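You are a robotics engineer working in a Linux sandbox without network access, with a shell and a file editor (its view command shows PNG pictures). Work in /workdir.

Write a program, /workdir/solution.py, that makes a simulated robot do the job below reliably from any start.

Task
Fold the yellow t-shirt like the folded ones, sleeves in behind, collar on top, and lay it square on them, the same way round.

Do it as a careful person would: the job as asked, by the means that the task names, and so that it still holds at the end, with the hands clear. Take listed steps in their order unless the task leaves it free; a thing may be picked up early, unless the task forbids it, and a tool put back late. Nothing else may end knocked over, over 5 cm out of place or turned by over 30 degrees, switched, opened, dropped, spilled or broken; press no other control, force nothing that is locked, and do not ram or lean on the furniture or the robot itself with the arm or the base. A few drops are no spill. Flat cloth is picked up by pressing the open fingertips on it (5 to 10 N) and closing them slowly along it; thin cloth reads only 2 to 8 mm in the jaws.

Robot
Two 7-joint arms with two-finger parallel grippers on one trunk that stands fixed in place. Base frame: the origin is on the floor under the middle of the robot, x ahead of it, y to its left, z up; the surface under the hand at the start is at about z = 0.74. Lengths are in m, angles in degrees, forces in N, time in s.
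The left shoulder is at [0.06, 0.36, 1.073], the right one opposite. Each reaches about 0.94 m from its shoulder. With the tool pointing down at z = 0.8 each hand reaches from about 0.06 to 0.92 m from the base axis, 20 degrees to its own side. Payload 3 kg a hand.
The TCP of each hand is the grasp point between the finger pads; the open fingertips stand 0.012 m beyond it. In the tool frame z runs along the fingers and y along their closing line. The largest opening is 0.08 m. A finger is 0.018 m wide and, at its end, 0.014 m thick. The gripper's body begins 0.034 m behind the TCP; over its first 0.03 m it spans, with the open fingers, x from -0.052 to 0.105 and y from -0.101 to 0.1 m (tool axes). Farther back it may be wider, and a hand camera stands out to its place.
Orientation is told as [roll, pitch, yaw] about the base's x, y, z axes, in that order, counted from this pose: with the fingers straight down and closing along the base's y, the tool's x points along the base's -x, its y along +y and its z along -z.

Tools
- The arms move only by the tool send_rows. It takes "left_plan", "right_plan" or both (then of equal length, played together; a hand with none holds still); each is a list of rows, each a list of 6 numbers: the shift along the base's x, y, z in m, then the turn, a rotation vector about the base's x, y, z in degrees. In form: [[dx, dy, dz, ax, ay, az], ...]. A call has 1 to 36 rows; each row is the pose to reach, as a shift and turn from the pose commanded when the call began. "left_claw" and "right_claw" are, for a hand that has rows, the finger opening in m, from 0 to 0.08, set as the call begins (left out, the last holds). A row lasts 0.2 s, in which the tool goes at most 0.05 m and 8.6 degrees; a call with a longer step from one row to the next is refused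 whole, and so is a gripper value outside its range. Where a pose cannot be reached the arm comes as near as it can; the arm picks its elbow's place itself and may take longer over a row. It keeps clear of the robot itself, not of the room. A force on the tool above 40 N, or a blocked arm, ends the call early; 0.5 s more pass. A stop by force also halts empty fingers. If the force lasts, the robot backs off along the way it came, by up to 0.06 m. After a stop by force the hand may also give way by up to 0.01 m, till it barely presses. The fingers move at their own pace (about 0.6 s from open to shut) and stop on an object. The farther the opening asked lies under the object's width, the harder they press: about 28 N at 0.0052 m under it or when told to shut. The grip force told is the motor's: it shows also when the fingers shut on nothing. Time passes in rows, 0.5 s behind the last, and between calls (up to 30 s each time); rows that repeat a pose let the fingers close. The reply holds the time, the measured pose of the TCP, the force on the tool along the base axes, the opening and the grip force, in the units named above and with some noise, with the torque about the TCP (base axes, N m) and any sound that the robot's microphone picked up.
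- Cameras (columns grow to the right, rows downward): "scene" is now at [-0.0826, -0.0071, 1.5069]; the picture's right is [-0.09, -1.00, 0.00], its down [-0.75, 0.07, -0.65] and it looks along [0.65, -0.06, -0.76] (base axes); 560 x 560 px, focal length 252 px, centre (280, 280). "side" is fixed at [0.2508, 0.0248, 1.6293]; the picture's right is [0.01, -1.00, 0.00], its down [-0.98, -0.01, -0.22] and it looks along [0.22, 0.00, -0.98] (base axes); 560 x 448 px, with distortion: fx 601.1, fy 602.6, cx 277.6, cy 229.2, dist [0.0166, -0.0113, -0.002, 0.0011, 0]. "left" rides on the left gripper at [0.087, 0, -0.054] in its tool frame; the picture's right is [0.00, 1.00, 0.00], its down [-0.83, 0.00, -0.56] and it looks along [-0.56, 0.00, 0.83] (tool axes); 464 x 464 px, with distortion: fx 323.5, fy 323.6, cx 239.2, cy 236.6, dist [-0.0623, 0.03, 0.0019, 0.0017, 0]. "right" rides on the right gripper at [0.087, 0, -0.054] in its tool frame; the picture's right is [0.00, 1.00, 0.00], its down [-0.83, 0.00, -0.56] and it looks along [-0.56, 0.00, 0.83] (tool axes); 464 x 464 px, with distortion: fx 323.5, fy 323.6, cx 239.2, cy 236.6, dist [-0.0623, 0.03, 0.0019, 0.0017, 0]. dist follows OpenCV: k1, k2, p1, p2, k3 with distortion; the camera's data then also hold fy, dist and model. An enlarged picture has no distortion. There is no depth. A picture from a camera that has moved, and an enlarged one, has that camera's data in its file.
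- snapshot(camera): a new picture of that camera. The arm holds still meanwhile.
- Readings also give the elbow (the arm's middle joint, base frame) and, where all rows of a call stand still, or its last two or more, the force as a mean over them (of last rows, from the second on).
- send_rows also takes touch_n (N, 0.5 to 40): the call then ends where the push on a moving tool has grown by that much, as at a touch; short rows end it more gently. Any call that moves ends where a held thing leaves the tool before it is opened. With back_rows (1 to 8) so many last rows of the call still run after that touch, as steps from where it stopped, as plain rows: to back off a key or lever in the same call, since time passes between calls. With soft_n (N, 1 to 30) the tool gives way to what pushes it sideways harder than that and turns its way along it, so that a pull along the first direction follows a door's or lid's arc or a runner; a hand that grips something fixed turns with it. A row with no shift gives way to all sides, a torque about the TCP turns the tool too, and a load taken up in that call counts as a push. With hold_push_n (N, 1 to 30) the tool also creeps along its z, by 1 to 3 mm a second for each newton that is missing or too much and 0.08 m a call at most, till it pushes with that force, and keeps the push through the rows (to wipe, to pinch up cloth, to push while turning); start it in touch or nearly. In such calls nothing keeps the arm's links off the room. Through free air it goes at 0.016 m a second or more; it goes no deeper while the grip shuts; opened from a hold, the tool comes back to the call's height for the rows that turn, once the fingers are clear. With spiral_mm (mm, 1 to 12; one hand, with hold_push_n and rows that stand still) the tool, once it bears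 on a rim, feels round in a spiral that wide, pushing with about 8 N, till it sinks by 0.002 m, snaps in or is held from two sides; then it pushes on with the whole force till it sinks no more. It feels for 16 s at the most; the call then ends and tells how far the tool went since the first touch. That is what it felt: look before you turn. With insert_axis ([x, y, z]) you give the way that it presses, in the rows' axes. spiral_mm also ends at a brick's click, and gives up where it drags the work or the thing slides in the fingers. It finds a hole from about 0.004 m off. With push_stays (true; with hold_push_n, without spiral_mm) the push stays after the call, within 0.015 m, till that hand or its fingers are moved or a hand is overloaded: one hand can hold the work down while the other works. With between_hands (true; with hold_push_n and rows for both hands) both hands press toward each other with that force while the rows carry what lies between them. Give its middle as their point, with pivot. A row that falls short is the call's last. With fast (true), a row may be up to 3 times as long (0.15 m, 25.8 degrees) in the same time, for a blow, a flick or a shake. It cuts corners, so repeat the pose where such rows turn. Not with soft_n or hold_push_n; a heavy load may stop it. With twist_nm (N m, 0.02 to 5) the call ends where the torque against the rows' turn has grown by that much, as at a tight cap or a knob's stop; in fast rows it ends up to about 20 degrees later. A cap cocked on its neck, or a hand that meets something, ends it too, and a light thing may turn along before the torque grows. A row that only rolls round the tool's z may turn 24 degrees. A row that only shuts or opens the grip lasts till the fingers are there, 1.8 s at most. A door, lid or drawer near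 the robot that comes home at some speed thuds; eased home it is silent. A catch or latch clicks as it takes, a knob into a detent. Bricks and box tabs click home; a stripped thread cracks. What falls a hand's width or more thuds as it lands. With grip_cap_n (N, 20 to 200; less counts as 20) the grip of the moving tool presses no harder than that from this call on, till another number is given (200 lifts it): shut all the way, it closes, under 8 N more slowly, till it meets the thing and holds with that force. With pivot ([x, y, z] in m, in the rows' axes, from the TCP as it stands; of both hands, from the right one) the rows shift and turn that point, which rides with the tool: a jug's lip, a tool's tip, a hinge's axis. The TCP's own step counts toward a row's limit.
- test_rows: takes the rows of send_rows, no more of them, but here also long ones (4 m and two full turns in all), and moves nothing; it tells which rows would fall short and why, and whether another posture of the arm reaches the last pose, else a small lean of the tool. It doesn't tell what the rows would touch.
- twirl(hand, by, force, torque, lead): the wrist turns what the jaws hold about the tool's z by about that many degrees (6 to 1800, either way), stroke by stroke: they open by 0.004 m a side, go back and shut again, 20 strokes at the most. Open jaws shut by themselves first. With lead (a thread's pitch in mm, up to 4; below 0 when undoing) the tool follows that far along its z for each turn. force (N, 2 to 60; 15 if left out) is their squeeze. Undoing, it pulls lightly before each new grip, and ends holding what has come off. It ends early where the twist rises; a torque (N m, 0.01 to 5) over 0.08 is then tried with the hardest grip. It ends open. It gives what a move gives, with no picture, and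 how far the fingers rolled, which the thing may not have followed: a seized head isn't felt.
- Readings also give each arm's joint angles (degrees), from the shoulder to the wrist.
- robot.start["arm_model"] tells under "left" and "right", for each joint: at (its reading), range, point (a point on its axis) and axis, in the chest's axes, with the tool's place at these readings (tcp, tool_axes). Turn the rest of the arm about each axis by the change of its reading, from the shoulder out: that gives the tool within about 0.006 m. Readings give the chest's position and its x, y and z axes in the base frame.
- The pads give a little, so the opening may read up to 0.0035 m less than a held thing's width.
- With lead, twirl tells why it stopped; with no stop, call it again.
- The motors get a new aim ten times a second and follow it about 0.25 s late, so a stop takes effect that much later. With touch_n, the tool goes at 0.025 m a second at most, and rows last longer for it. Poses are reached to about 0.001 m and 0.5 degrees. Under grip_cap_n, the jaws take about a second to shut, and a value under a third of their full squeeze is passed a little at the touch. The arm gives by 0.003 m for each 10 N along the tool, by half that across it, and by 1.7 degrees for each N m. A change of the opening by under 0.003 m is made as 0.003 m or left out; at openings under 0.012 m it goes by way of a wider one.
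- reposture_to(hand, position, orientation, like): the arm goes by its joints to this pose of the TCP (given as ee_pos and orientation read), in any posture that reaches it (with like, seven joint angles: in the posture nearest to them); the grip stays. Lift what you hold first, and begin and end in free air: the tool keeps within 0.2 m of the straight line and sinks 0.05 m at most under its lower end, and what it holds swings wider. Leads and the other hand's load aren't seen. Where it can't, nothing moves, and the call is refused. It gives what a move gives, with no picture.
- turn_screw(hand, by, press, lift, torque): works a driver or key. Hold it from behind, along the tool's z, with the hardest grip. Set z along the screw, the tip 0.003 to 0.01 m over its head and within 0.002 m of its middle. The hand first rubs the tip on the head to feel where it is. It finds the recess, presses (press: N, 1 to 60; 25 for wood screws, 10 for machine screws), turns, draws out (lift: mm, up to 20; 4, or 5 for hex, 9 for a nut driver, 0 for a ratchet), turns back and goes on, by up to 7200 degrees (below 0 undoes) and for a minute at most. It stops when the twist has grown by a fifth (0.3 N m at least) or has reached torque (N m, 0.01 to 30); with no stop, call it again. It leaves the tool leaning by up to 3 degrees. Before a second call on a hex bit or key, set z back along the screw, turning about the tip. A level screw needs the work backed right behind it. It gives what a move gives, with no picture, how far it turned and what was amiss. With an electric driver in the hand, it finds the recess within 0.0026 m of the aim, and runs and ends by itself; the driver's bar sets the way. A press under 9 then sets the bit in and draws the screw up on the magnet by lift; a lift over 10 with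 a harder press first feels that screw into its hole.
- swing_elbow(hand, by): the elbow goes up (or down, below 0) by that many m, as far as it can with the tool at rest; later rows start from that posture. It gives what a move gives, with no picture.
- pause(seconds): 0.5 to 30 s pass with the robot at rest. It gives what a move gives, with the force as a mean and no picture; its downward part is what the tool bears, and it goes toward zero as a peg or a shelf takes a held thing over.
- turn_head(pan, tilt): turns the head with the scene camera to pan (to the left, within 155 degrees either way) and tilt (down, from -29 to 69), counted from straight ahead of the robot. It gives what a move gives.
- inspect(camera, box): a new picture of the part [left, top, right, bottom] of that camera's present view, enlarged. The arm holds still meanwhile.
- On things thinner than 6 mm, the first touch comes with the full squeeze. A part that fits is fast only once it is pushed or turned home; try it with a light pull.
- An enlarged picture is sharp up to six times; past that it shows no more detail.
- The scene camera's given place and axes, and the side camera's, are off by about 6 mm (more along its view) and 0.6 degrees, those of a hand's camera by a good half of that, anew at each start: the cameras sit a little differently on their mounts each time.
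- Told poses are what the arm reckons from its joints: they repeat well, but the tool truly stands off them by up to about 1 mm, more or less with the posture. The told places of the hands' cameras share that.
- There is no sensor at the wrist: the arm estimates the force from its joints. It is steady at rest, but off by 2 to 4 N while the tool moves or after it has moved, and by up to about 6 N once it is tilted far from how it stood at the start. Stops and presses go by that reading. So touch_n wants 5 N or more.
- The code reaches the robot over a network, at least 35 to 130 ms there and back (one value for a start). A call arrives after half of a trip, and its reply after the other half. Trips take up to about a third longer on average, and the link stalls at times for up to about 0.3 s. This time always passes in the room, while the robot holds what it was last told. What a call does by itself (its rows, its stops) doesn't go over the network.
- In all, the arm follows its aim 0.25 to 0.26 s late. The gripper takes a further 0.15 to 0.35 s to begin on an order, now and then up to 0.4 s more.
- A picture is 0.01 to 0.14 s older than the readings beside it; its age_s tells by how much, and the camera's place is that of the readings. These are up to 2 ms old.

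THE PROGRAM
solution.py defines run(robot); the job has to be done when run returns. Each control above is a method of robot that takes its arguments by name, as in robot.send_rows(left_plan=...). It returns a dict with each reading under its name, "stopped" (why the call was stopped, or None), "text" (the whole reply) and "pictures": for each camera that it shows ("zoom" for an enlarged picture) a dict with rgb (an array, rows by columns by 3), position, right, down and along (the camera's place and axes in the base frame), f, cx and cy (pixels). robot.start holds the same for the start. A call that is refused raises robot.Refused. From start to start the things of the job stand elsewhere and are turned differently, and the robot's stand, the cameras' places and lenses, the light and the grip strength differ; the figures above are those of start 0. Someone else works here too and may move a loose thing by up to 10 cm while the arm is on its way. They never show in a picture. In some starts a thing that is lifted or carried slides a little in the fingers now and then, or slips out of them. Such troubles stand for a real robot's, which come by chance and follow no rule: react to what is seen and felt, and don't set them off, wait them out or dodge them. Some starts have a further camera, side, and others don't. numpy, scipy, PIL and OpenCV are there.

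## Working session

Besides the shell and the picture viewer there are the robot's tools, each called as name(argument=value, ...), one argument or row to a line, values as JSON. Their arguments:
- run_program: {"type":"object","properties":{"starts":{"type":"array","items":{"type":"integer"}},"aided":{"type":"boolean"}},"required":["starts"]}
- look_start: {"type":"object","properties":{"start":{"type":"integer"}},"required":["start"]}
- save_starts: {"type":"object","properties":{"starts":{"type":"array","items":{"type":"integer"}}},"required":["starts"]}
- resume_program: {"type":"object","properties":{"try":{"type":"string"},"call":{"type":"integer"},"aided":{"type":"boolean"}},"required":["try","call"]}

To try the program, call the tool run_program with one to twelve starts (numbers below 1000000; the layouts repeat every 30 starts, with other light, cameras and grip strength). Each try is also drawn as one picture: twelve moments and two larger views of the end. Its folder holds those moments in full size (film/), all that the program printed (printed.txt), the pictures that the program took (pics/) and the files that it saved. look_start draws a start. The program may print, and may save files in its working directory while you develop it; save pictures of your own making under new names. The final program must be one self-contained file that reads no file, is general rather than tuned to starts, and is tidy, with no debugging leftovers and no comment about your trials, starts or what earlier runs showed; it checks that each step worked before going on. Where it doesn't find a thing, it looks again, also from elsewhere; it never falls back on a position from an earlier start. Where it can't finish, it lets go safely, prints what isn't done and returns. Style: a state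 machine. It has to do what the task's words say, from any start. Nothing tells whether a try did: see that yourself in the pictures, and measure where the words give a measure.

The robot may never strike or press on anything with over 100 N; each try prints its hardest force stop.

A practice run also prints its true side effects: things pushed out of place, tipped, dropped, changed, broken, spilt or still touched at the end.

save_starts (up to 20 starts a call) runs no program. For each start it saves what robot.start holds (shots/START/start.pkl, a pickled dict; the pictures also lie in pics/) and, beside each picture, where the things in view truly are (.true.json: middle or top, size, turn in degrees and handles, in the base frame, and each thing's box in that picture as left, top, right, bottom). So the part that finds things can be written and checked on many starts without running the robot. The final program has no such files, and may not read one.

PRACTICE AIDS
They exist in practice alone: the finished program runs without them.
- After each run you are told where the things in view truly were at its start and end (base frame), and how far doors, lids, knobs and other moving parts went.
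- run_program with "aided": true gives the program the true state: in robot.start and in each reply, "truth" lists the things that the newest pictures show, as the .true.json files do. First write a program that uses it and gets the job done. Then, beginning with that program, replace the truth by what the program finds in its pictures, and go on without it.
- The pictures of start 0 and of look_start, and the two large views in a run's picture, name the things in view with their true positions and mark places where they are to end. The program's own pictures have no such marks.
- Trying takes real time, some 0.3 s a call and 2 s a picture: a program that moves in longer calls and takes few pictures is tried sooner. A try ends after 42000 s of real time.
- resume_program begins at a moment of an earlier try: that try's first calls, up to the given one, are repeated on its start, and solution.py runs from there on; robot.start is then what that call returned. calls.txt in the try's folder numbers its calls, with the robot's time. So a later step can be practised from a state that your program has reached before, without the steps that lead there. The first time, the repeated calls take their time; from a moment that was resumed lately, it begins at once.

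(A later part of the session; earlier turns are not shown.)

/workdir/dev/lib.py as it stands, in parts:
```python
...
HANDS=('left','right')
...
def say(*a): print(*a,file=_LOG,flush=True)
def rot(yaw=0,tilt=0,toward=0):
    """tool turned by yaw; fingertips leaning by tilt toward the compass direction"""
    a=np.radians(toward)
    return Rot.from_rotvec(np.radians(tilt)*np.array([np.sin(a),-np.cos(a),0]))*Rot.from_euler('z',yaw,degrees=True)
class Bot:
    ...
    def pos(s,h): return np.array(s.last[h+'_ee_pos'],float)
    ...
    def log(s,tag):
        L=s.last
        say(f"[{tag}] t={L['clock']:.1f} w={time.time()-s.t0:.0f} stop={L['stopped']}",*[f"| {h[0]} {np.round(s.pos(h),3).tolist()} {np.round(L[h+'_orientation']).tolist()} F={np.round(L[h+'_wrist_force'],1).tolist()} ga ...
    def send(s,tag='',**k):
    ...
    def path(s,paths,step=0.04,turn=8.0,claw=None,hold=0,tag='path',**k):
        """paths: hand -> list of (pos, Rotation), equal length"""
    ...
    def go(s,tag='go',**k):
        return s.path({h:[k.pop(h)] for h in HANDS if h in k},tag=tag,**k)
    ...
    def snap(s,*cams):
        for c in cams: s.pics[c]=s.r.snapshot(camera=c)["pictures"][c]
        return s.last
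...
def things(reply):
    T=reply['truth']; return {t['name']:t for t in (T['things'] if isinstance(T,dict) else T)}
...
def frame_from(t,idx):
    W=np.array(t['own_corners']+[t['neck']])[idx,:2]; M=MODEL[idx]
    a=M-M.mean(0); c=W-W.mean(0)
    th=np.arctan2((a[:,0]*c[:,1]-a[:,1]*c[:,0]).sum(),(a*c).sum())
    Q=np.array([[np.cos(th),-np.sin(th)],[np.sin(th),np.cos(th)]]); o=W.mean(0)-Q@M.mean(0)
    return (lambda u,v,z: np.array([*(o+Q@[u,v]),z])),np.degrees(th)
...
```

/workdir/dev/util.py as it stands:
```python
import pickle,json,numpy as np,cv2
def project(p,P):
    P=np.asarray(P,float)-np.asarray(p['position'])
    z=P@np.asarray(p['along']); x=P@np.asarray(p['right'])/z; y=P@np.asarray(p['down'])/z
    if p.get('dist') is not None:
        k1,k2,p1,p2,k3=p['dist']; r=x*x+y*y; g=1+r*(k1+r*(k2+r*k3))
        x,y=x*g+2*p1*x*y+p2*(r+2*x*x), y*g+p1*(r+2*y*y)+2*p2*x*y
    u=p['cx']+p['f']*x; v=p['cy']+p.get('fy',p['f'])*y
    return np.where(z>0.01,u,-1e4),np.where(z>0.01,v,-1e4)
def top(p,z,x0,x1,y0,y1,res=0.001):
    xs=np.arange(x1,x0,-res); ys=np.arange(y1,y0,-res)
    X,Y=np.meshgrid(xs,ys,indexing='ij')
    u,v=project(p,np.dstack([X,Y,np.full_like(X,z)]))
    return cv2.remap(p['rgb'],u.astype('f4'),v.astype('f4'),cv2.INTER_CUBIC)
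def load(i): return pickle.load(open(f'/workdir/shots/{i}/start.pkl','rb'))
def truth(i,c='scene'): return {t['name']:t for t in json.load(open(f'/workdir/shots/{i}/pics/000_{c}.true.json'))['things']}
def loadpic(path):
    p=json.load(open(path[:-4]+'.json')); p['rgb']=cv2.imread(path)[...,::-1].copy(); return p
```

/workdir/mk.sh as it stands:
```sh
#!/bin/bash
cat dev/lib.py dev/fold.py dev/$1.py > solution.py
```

View /workdir/pics/m.png

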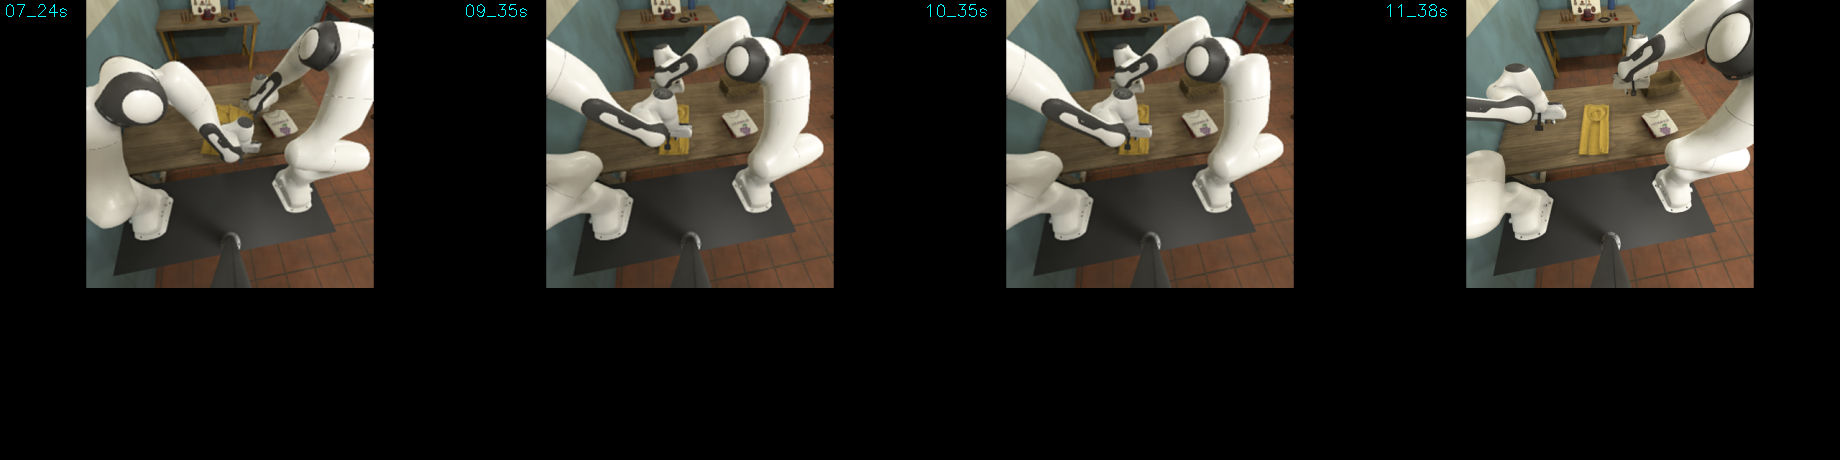

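```bash
cd /workdir; python3 - <<'E'
s=open('dev/lib.py').read()
s=s.replace("""g={L[h+'_grip_force']}" for h in HANDS])""","""g={L[h+'_grip_force']} E={np.round(L[h+'_elbow'],2).tolist()} J={np.round(L[h+'_joint angles']).astype(int).tolist()}".replace(', ',',') for h in HANDS])""")
open('dev/lib.py','w').write(s)
E
cat > dev/e4.py <<'E'
def run(robot):
    b=Bot(robot); T=things(robot.start)
    P,yaw=frame_from(T['yellow t-shirt'],[0,1,2,3,4]); z=0.80
    b.log('start')
    for sg in (1,-1):
        far,near=('left','right') if sg>0 else ('right','left')
        b.go(**{far:(P(0.35,sg*0.226,z),rot(yaw-sg*59)),near:(P(0.022,sg*0.15,z),rot(yaw))},step=0.048,tag='grab')
        b.go(**{far:(P(0.35,sg*0.1,z+0.1),rot(yaw)),near:(P(0.022,sg*0.1,z+0.03),rot(yaw))},step=0.048,tag='mid')
        b.go(**{far:(P(0.35,-sg*0.02,z),rot(yaw+sg*59)),near:(P(0.022,sg*0.05,z),rot(yaw))},step=0.048,tag='end')
        b.go(**{h:(b.pos(h)+[0,0,0.1],rot(yaw)) for h in HANDS},tag='up')
        b.go(left=(np.array([0.52,0.25,1.02]),rot(0)),right=(np.array([0.52,-0.3,1.02]),rot(0)),step=0.048,tag='park')
    for u,zz in ((0.02,z+0.1),(0.02,z),(0.22,z+0.15),(0.42,z),(0.42,z+0.1)):
        b.go(left=(P(u,0.07,zz),rot(yaw-90)),right=(P(u,-0.07,zz),rot(yaw+90)),step=0.048,tag='half')
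        say(np.round(b.pos('left')-P(u,0.07,zz),3),np.round(b.pos('right')-P(u,-0.07,zz),3))
    say(b.last['text'])
    b.go(left=(np.array([0.52,0.3,1.02]),rot(0)),right=(P(0.23,0,z+0.1),rot(yaw+90)),step=0.048,tag='fold edge')
    b.go(right=(P(0.23,0,1.06),rot(yaw+90)),step=0.048,tag='lift')
    w=T['folded white t-shirt']; c=np.array(w['centre']); py=w['yaw']+90; d=np.array([np.cos(np.radians(py)),np.sin(np.radians(py)),0])
    c[2]=1.06
    b.path({'right':[((P(0.23,0,1.06)+c+0.1*d)/2,rot((yaw+py)/2)),(c+0.1*d,rot(py-90))]},tag='carry')
    c[2]=0.85
    b.go(right=(c-0.11*d,rot(py-90,35,py)),tag='lay')
    b.snap('scene','right')
E
./mk.sh e4; python3 - <<'E'
import sys; sys.path.insert(0,'dev')
from util import *
ims=[]
for i in (0,5,2,14,20,24,8,29):
    im=top(load(i)['pictures']['scene'],0.74,-0.1,1.2,-1.1,1.1,0.005)[:260,:440,::-1].copy()
    for y in (0.6,0.8,0,-0.8): cv2.line(im,(int((1.1-y)/0.005),0),(int((1.1-y)/0.005),259),(0,255,255),1)
    for x in (0.2,0.8): cv2.line(im,(0,int((1.2-x)/0.005)),(439,int((1.2-x)/0.005)),(255,255,0),1)
    ims.append(im)
cv2.imwrite('pics/m.png',np.vstack([np.hstack(ims[:4]),np.hstack(ims[4:])]))
E
```

```text
(no output)
```

run_program(
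  starts=[5,9],
  aided=true,
)

```text
start 5: the program ran to its end; ended at 50 s after 21 calls; force stops 0; side effects: none; picture: runs/006_start5/film.png
truly, at the start (base frame, m): yellow t-shirt middle [0.508, -0.012, 0.742], its own corners (two of the hem, then the upper outer ends) [[0.256, -0.145, 0.742], [0.301, 0.185, 0.742], [0.656, 0.223, 0.743], [0.588, -0.277, 0.743]], the middle of its top edge [0.709, -0.039, 0.742], 100% lying open; folded white t-shirt middle [0.454, -0.436, 0.771], turned -79.0 degrees; folded red t-shirt middle [0.465, -0.423, 0.75], turned -82.0 degrees
truly, at the end (base frame, m): yellow t-shirt middle [0.508, -0.012, 0.742], its own corners (two of the hem, then the upper outer ends) [[0.256, -0.145, 0.742], [0.301, 0.185, 0.742], [0.656, 0.223, 0.743], [0.588, -0.277, 0.743]], the middle of its top edge [0.709, -0.039, 0.742], 100% lying open; folded white t-shirt middle [0.454, -0.436, 0.771], turned -79.0 degrees; folded red t-shirt middle [0.465, -0.423, 0.75], turned -82.0 degrees

start 9: the program ran to its end; ended at 41 s after 21 calls; force stops 0; side effects: none; picture: runs/006_start9/film.png
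truly, at the start (base frame, m): yellow t-shirt middle [0.549, 0.029, 0.742], its own corners (two of the hem, then the upper outer ends) [[0.356, -0.182, 0.742], [0.288, 0.144, 0.742], [0.61, 0.299, 0.743], [0.71, -0.194, 0.742]], the middle of its top edge [0.748, 0.07, 0.742], 100% lying open; folded white t-shirt middle [0.528, -0.529, 0.771], turned -85.0 degrees; folded red t-shirt middle [0.54, -0.521, 0.75], turned -87.0 degrees
truly, at the end (base frame, m): yellow t-shirt middle [0.549, 0.029, 0.742], its own corners (two of the hem, then the upper outer ends) [[0.356, -0.182, 0.742], [0.288, 0.144, 0.742], [0.61, 0.299, 0.743], [0.71, -0.194, 0.742]], the middle of its top edge [0.748, 0.07, 0.742], 100% lying open; folded white t-shirt middle [0.528, -0.529, 0.771], turned -85.0 degrees; folded red t-shirt middle [0.54, -0.521, 0.75], turned -87.0 degrees; linen basket middle [0.835, -0.62, 0.785], turned -82.0 degrees
```

```bash
cd /workdir; for s in 5 9; do grep '^\[' runs/006_start$s/log.txt | sed -E 's/ F=[^ ]* gap=[^ ]* g=[^ ]*//g; s/ t=[^ ]* w=[^ ]*//; s/stop=None//; s/\.0([],])/\1/g' | cut -c1-330; done
```

```text
[start]  | l [0.56,0.244,0.986] [0,-0,0] E=[0.14,0.34,1.39] J=[8,0,5,132,0,48,13] | r [0.534,-0.135,1.049] [0,-0,0] E=[0.12,-0.33,1.39] J=[20,-3,5,125,0,57,25]
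[grab]  | l [0.656,0.196,0.8] [-0,0,-67] E=[0.31,0.33,1.28] J=[4,36,11,111,-12,34,-44] | r [0.321,0.166,0.799] [-0,0,-8] E=[0.2,-0.17,1.3] J=[50,33,13,118,-14,31,81]
[mid]  | l [0.638,0.072,0.9] [0,0,-8] E=[0.26,0.27,1.31] J=[23,28,3,105,-2,46,20] | r [0.314,0.116,0.83] [0,0,-8] E=[0.18,-0.2,1.33] J=[46,23,15,129,-12,29,78]
[end]  | l [0.624,-0.047,0.8] [0,-0,51] E=[0.28,0.18,1.23] J=[41,46,-6,90,6,43,84] | r [0.307,0.066,0.8] [0,0,-8] E=[0.18,-0.21,1.34] J=[45,22,13,138,-14,21,78]
[up]  | l [0.624,-0.047,0.9] [0,0,-8] E=[0.27,0.22,1.28] J=[32,37,5,91,-4,52,30] | r [0.307,0.066,0.9] [-0,0,-8] E=[0.13,-0.26,1.38] J=[41,7,19,139,-4,35,71]
[park]  | l [0.52,0.25,1.021] [-0,-0,-0] E=[0.09,0.35,1.4] J=[16,-9,-2,137,0,52,13] | r [0.52,-0.3,1.02] [0,0,-0] E=[0.08,-0.37,1.4] J=[16,-11,-9,139,-2,52,9]
[grab]  | l [0.282,-0.131,0.8] [0,0,-8] E=[0.19,0.18,1.32] J=[48,28,16,128,-16,27,70] | r [0.595,-0.251,0.8] [-0,-0,51] E=[0.27,-0.31,1.32] J=[16,27,-4,128,4,25,-42]
[mid]  | l [0.285,-0.083,0.831] [-0,-0,-8] E=[0.17,0.22,1.35] J=[44,18,18,138,-13,25,65] | r [0.613,-0.127,0.9] [0,0,-8] E=[0.23,-0.26,1.34] J=[36,22,-13,116,8,43,25]
[end]  | l [0.294,-0.033,0.799] [-0,0,-8] E=[0.18,0.23,1.35] J=[41,19,15,144,-15,18,62] | r [0.628,-0.008,0.8] [0,0,-67] E=[0.26,-0.17,1.24] J=[48,44,-18,98,19,41,88]
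[up]  | l [0.293,-0.032,0.899] [0,0,-8] E=[0.11,0.28,1.39] J=[37,2,22,146,-2,33,53] | r [0.628,-0.008,0.9] [0,-0,-7] E=[0.25,-0.22,1.3] J=[41,32,-10,99,7,49,35]
[park]  | l [0.521,0.25,1.02] [-0,0,0] E=[0.09,0.35,1.4] J=[15,-9,-2,137,0,52,13] | r [0.519,-0.3,1.02] [-0,0,-0] E=[0.09,-0.38,1.4] J=[28,-11,-20,139,-5,52,12]
[half]  | l [0.308,0.086,0.899] [0,-0,-98] E=[0.07,0.34,1.4] J=[44,-11,4,162,1,29,-51] | r [0.289,-0.052,0.901] [0,0,82] E=[0.08,-0.34,1.4] J=[59,-9,-6,159,-2,30,-28]
[-0.001 -0.    -0.001] [0.    0.    0.001]
[half]  | l [0.308,0.087,0.801] [-0,-0,-98] E=[0.15,0.26,1.37] J=[44,9,3,160,-2,10,-49] | r [0.29,-0.053,0.8] [0,0,82] E=[0.14,-0.24,1.37] J=[58,11,-4,158,4,11,-32]
[0.    0.    0.001] [ 0.001 -0.    -0.   ]
[half]  | l [0.507,0.06,0.95] [-0,-0,-98] E=[0.17,0.3,1.37] J=[22,8,12,128,-2,44,-62] | r [0.487,-0.08,0.95] [0,0,82] E=[0.14,-0.3,1.38] J=[45,4,-11,134,1,43,-50]
[0. 0. 0.] [-0.001 -0.001 -0.   ]
[half]  | l [0.704,0.032,0.799] [0,0,-98] E=[0.38,0.36,1.13] J=[-13,72,60,78,-64,66,-43] | r [0.686,-0.106,0.8] [0,-0,82] E=[0.3,-0.22,1.24] J=[34,44,-13,96,14,41,-68]
[-0.001 -0.001 -0.001] [-0.     0.001  0.   ]
[half]  | l [0.705,0.033,0.899] [0,0,-98] E=[0.37,0.37,1.18] J=[-16,65,66,80,-60,73,-44] | r [0.686,-0.106,0.899] [-0,-0,82] E=[0.27,-0.24,1.29] J=[35,34,-14,98,11,50,-66]
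[ 0.     0.    -0.001] [-0.     0.    -0.001]
[fold edge]  | l [0.52,0.299,1.02] [-0,0,0] E=[0.12,0.53,1.35] J=[-96,36,109,136,-38,63,36] | r [0.507,-0.012,0.9] [0,0,82] E=[0.18,-0.24,1.35] J=[49,17,-11,123,5,40,-48]
[lift]  | l [0.52,0.299,1.021] [-0,0,0] E=[0.12,0.53,1.35] J=[-96,36,109,136,-38,63,36] | r [0.506,-0.011,1.061] [-0,-0,82] E=[0.14,-0.29,1.38] J=[48,4,-10,116,1,60,-45]
[carry]  | l [0.52,0.299,1.021] [-0,0,0] E=[0.12,0.53,1.35] J=[-96,36,109,136,-38,63,36] | r [0.552,-0.417,1.06] [0,0,-79] E=[0.09,-0.39,1.4] J=[21,-9,-27,130,-5,59,76]
[lay]  | l [0.52,0.299,1.021] [-0,0,0] E=[0.12,0.53,1.35] J=[-96,36,109,136,-38,63,36] | r [0.345,-0.457,0.849] [35,-0,-79] E=[0.09,-0.37,1.4] J=[-14,-10,-3,170,128,19,-63]
[start]  | l [0.6,0.241,0.974] [0,0,0] E=[0.18,0.34,1.38] J=[8,8,4,124,-1,48,13] | r [0.548,-0.237,1.026] [0,0,0] E=[0.12,-0.34,1.39] J=[9,-4,5,131,0,54,14]
[grab]  | l [0.619,0.274,0.8] [-0,0,-47] E=[0.29,0.35,1.31] J=[0,30,8,123,-8,28,-33] | r [0.312,0.132,0.8] [-0,0,12] E=[0.21,-0.19,1.31] J=[43,30,18,125,-19,28,64]
[mid]  | l [0.643,0.149,0.9] [0,0,12] E=[0.25,0.29,1.33] J=[20,24,0,111,0,44,32] | r [0.324,0.085,0.83] [0,0,12] E=[0.19,-0.22,1.34] J=[37,21,21,134,-16,28,58]
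[end]  | l [0.67,0.034,0.8] [0,-0,71] E=[0.3,0.2,1.23] J=[36,46,-9,92,9,43,94] | r [0.333,0.036,0.8] [0,0,12] E=[0.2,-0.23,1.34] J=[35,22,18,140,-18,21,56]
[up]  | l [0.67,0.034,0.899] [-0,0,11] E=[0.28,0.24,1.28] J=[26,36,2,93,-1,52,40] | r [0.333,0.035,0.9] [0,-0,11] E=[0.13,-0.28,1.38] J=[30,6,25,141,-4,34,47]
[park]  | l [0.52,0.25,1.02] [-0,0,0] E=[0.09,0.35,1.4] J=[15,-9,-2,137,0,52,14] | r [0.52,-0.3,1.02] [-0,-0,0] E=[0.08,-0.36,1.4] J=[7,-11,0,139,0,52,7]
[grab]  | l [0.374,-0.161,0.799] [0,-0,12] E=[0.22,0.17,1.28] J=[48,35,11,113,-12,33,79] | r [0.71,-0.169,0.8] [0,-0,70] E=[0.33,-0.31,1.24] J=[9,44,9,96,-9,41,-49]
[mid]  | l [0.364,-0.112,0.831] [-0,-0,12] E=[0.2,0.2,1.32] J=[44,25,13,125,-11,31,76] | r [0.685,-0.045,0.9] [0,0,12] E=[0.29,-0.24,1.27] J=[27,37,0,90,0,53,15]
[end]  | l [0.354,-0.063,0.8] [-0,-0,12] E=[0.2,0.21,1.33] J=[42,24,11,134,-12,23,76] | r [0.66,0.073,0.801] [0,-0,-47] E=[0.29,-0.16,1.19] J=[42,55,-9,75,9,51,79]
[up]  | l [0.354,-0.062,0.9] [-0,0,12] E=[0.15,0.26,1.37] J=[39,10,16,134,-4,36,70] | r [0.66,0.072,0.9] [-0,-0,12] E=[0.29,-0.2,1.24] J=[35,45,1,77,-1,58,24]
[park]  | l [0.365,-0.041,0.908] [-0,0,11] E=[0.14,0.27,1.38] J=[37,8,15,136,-3,36,65] | r [0.646,0.031,0.914] [-0,-0,11] E=[0.27,-0.22,1.28] J=[33,37,1,89,-1,55,24]
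[half]  | l [0.364,-0.037,0.908] [-0,0,8] E=[0.14,0.27,1.38] J=[37,7,16,137,-3,36,62] | r [0.622,0.022,0.912] [-0,0,18] E=[0.33,-0.33,1.25] J=[-8,47,53,94,-43,62,40]
[ 0.037 -0.091  0.008] [0.266 0.104 0.012]
[half]  | l [0.356,-0.016,0.884] [-0,0,-12] E=[0.14,0.27,1.38] J=[35,8,17,142,-4,32,43] | r [0.548,-0.007,0.882] [-0,-0,41] E=[0.33,-0.39,1.25] J=[-23,50,66,112,-56,58,29]
[ 0.028 -0.071  0.084] [0.192 0.076 0.081]
[half]  | l [0.36,-0.014,0.885] [-0,0,-13] E=[0.14,0.27,1.38] J=[34,7,17,141,-4,32,40] | r [0.548,-0.01,0.89] [0,0,48] E=[0.33,-0.4,1.25] J=[-25,50,68,112,-55,59,22]
[-0.163 -0.109 -0.065] [-0.003  0.032 -0.06 ]
[half]  | l [0.363,-0.013,0.885] [-0,0,-14] E=[0.15,0.27,1.38] J=[34,8,16,141,-4,32,40] | r [0.571,-0.01,0.879] [0,0,54] E=[0.34,-0.39,1.24] J=[-22,53,66,108,-56,60,14]
[-0.356 -0.148  0.085] [-0.176 -0.008  0.079]
[half]  | l [0.409,0.007,0.886] [-0,0,-22] E=[0.16,0.28,1.37] J=[30,10,15,138,-4,33,26] | r [0.61,-0.008,0.884] [0,0,64] E=[0.35,-0.39,1.22] J=[-20,57,65,99,-57,65,0]
[-0.31  -0.129 -0.014] [-0.137 -0.006 -0.016]
[fold edge]  | l [0.52,0.299,1.02] [0,-0,0] E=[0.08,0.36,1.4] J=[10,-11,-3,139,-1,52,8] | r [0.547,0.028,0.9] [-0,-0,102] E=[0.35,-0.39,1.22] J=[-22,57,72,107,-61,66,-28]
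[lift]  | l [0.52,0.299,1.02] [0,-0,0] E=[0.08,0.36,1.4] J=[10,-11,-3,139,-1,52,8] | r [0.547,0.029,1.06] [-0,-0,102] E=[0.31,-0.39,1.28] J=[-26,49,86,99,-49,80,-33]
[carry]  | l [0.52,0.299,1.02] [0,-0,0] E=[0.08,0.36,1.4] J=[10,-11,-3,139,-1,52,8] | r [0.628,-0.52,1.06] [0,0,-85] E=[0.16,-0.49,1.36] J=[-82,23,74,109,-24,66,86]
[lay]  | l [0.52,0.298,1.02] [0,-0,0] E=[0.08,0.36,1.4] J=[10,-11,-3,139,-1,52,8] | r [0.417,-0.539,0.85] [35,-0,-85] E=[0.1,-0.54,1.34] J=[-96,22,49,167,-29,-26,62]
```

View /workdir/pics/m.png

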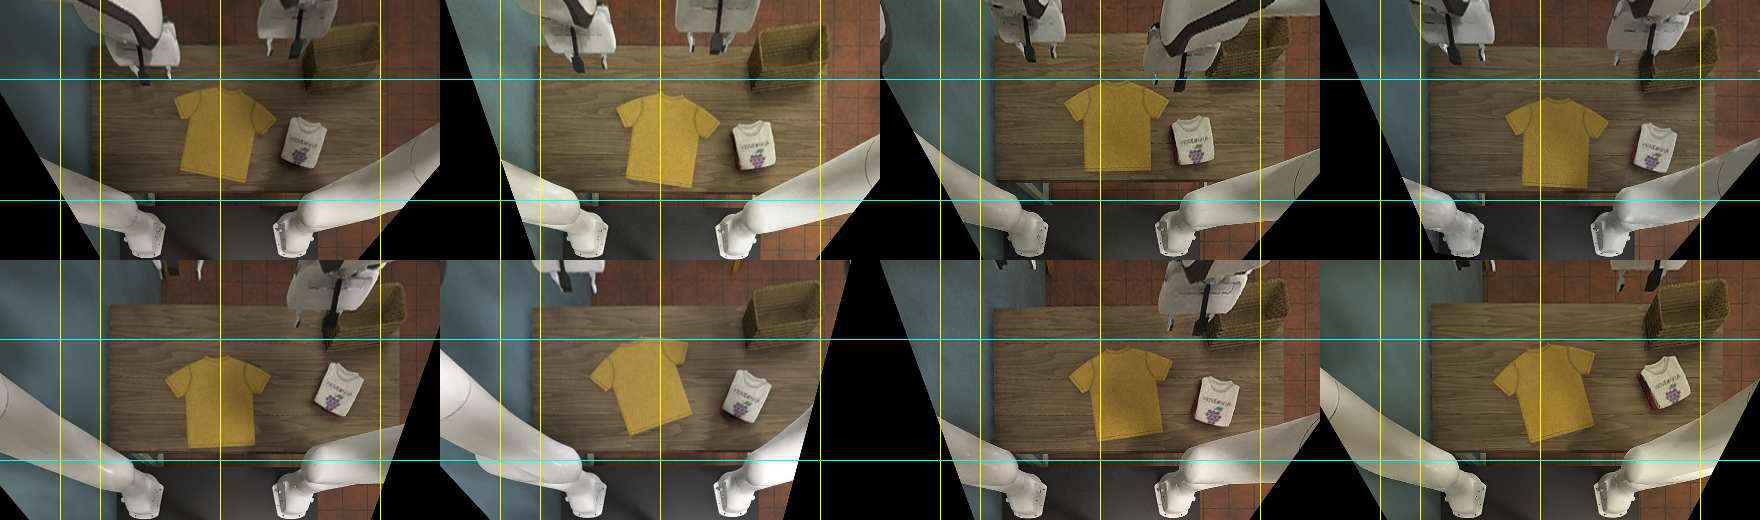

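```bash
cd /workdir; python3 - <<'E'
import sys; sys.path.insert(0,'dev')
from util import *
from scipy.optimize import minimize
MODEL=np.array([[0,-.166],[0,.166],[.346,.2525],[.346,-.2525],[.434,0]])
def frame(t):
    W=np.array(t['own_corners']+[t['neck']])[:,:2]; a=MODEL-MODEL.mean(0); c=W-W.mean(0)
    th=np.arctan2((a[:,0]*c[:,1]-a[:,1]*c[:,0]).sum(),(a*c).sum()); Q=np.array([[np.cos(th),-np.sin(th)],[np.sin(th),np.cos(th)]])
    return Q,W.mean(0)-Q@MODEL.mean(0)
def samp(p,xy,z):
    u,v=project(p,np.c_[xy,np.full(len(xy),z)]); ok=(u>0)&(v>0)&(u<p['rgb'].shape[1]-1)&(v<p['rgb'].shape[0]-1)
    return cv2.blur(p['rgb'],(3,3))[v[ok].astype(int),u[ok].astype(int)].astype(float)
def yl(c): return (np.minimum(c[...,0],c[...,1])-c[...,2])/(np.maximum(c[...,0],c[...,1])+8)
rng=np.random.default_rng(0); rows=[]
for i in range(40):
    s=load(i); t=truth(i); Q,o=frame(t['yellow t-shirt'])
    for c in ('scene','left','right'):
        p=s['pictures'][c]
        a=samp(p,rng.uniform([0.03,-.14],[.40,.14],(2000,2))@Q.T+o,0.744)
        b=samp(p,rng.uniform([0.03,.21],[.2,.3],(2000,2))*np.c_[np.ones(2000),rng.choice([1,-1],2000)]@Q.T+o,0.74)
        if len(a)>100 and len(b)>100 and c=='scene':
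            k=samp(p,rng.uniform([0.78,-.7],[.88,-.55],(500,2)),0.8)
            rows.append([*np.percentile(yl(a),[2,50]),*np.percentile(yl(b),[50,95]),np.percentile(yl(k),90),np.median(a[:,0]),np.median(b[:,0])])
rows=np.array(rows); np.set_printoptions(precision=2,suppress=True)
print('shirt p2,p50 | table p50,p95 | basket p90 | R shirt, table'); print(rows.min(0)); print(np.median(rows,0)); print(rows.max(0))
ims=[load(i)['pictures'][c]['rgb'][290:420,40:440] for i in range(8) for c in ('left','right')]
cv2.imwrite('pics/m.png',np.vstack([np.hstack(ims[r*4:r*4+4]) for r in range(4)])[...,::-1])
for i in range(6): p=load(i)['pictures']['left']; print(p['rgb'].shape,p['f'],p['cx'],p['cy'],p['dist'],np.array(p['position'])-load(i)['left_ee_pos'],p['along'])
E
```

```text
shirt p2,p50 | table p50,p95 | basket p90 | R shirt, table
[  0.37   0.39   0.11   0.13   0.21 104.    71.  ]
[  0.41   0.43   0.21   0.22   0.29 151.5   95.  ]
[  0.44   0.46   0.25   0.26   0.32 206.   130.  ]
(464, 464, 3) 323.5 239.2 236.6 [-0.06  0.03  0.    0.    0.  ] [-0.09  0.    0.05] [ 0.56  0.   -0.83]
(464, 464, 3) 323.5 239.2 236.6 [-0.06  0.03  0.    0.    0.  ] [-0.09 -0.    0.05] [ 0.56 -0.   -0.83]
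(464, 464, 3) 323.5 239.2 236.6 [-0.06  0.03  0.    0.    0.  ] [-0.09 -0.    0.05] [ 0.56  0.   -0.83]
(464, 464, 3) 323.5 239.2 236.6 [-0.06  0.03  0.    0.    0.  ] [-0.09  0.    0.05] [ 0.56 -0.   -0.83]
(464, 464, 3) 323.5 239.2 236.6 [-0.06  0.03  0.    0.    0.  ] [-0.09  0.    0.05] [ 0.56  0.   -0.83]
(464, 464, 3) 323.5 239.2 236.6 [-0.06  0.03  0.    0.    0.  ] [-0.09 -0.    0.05] [ 0.56 -0.   -0.83]
```

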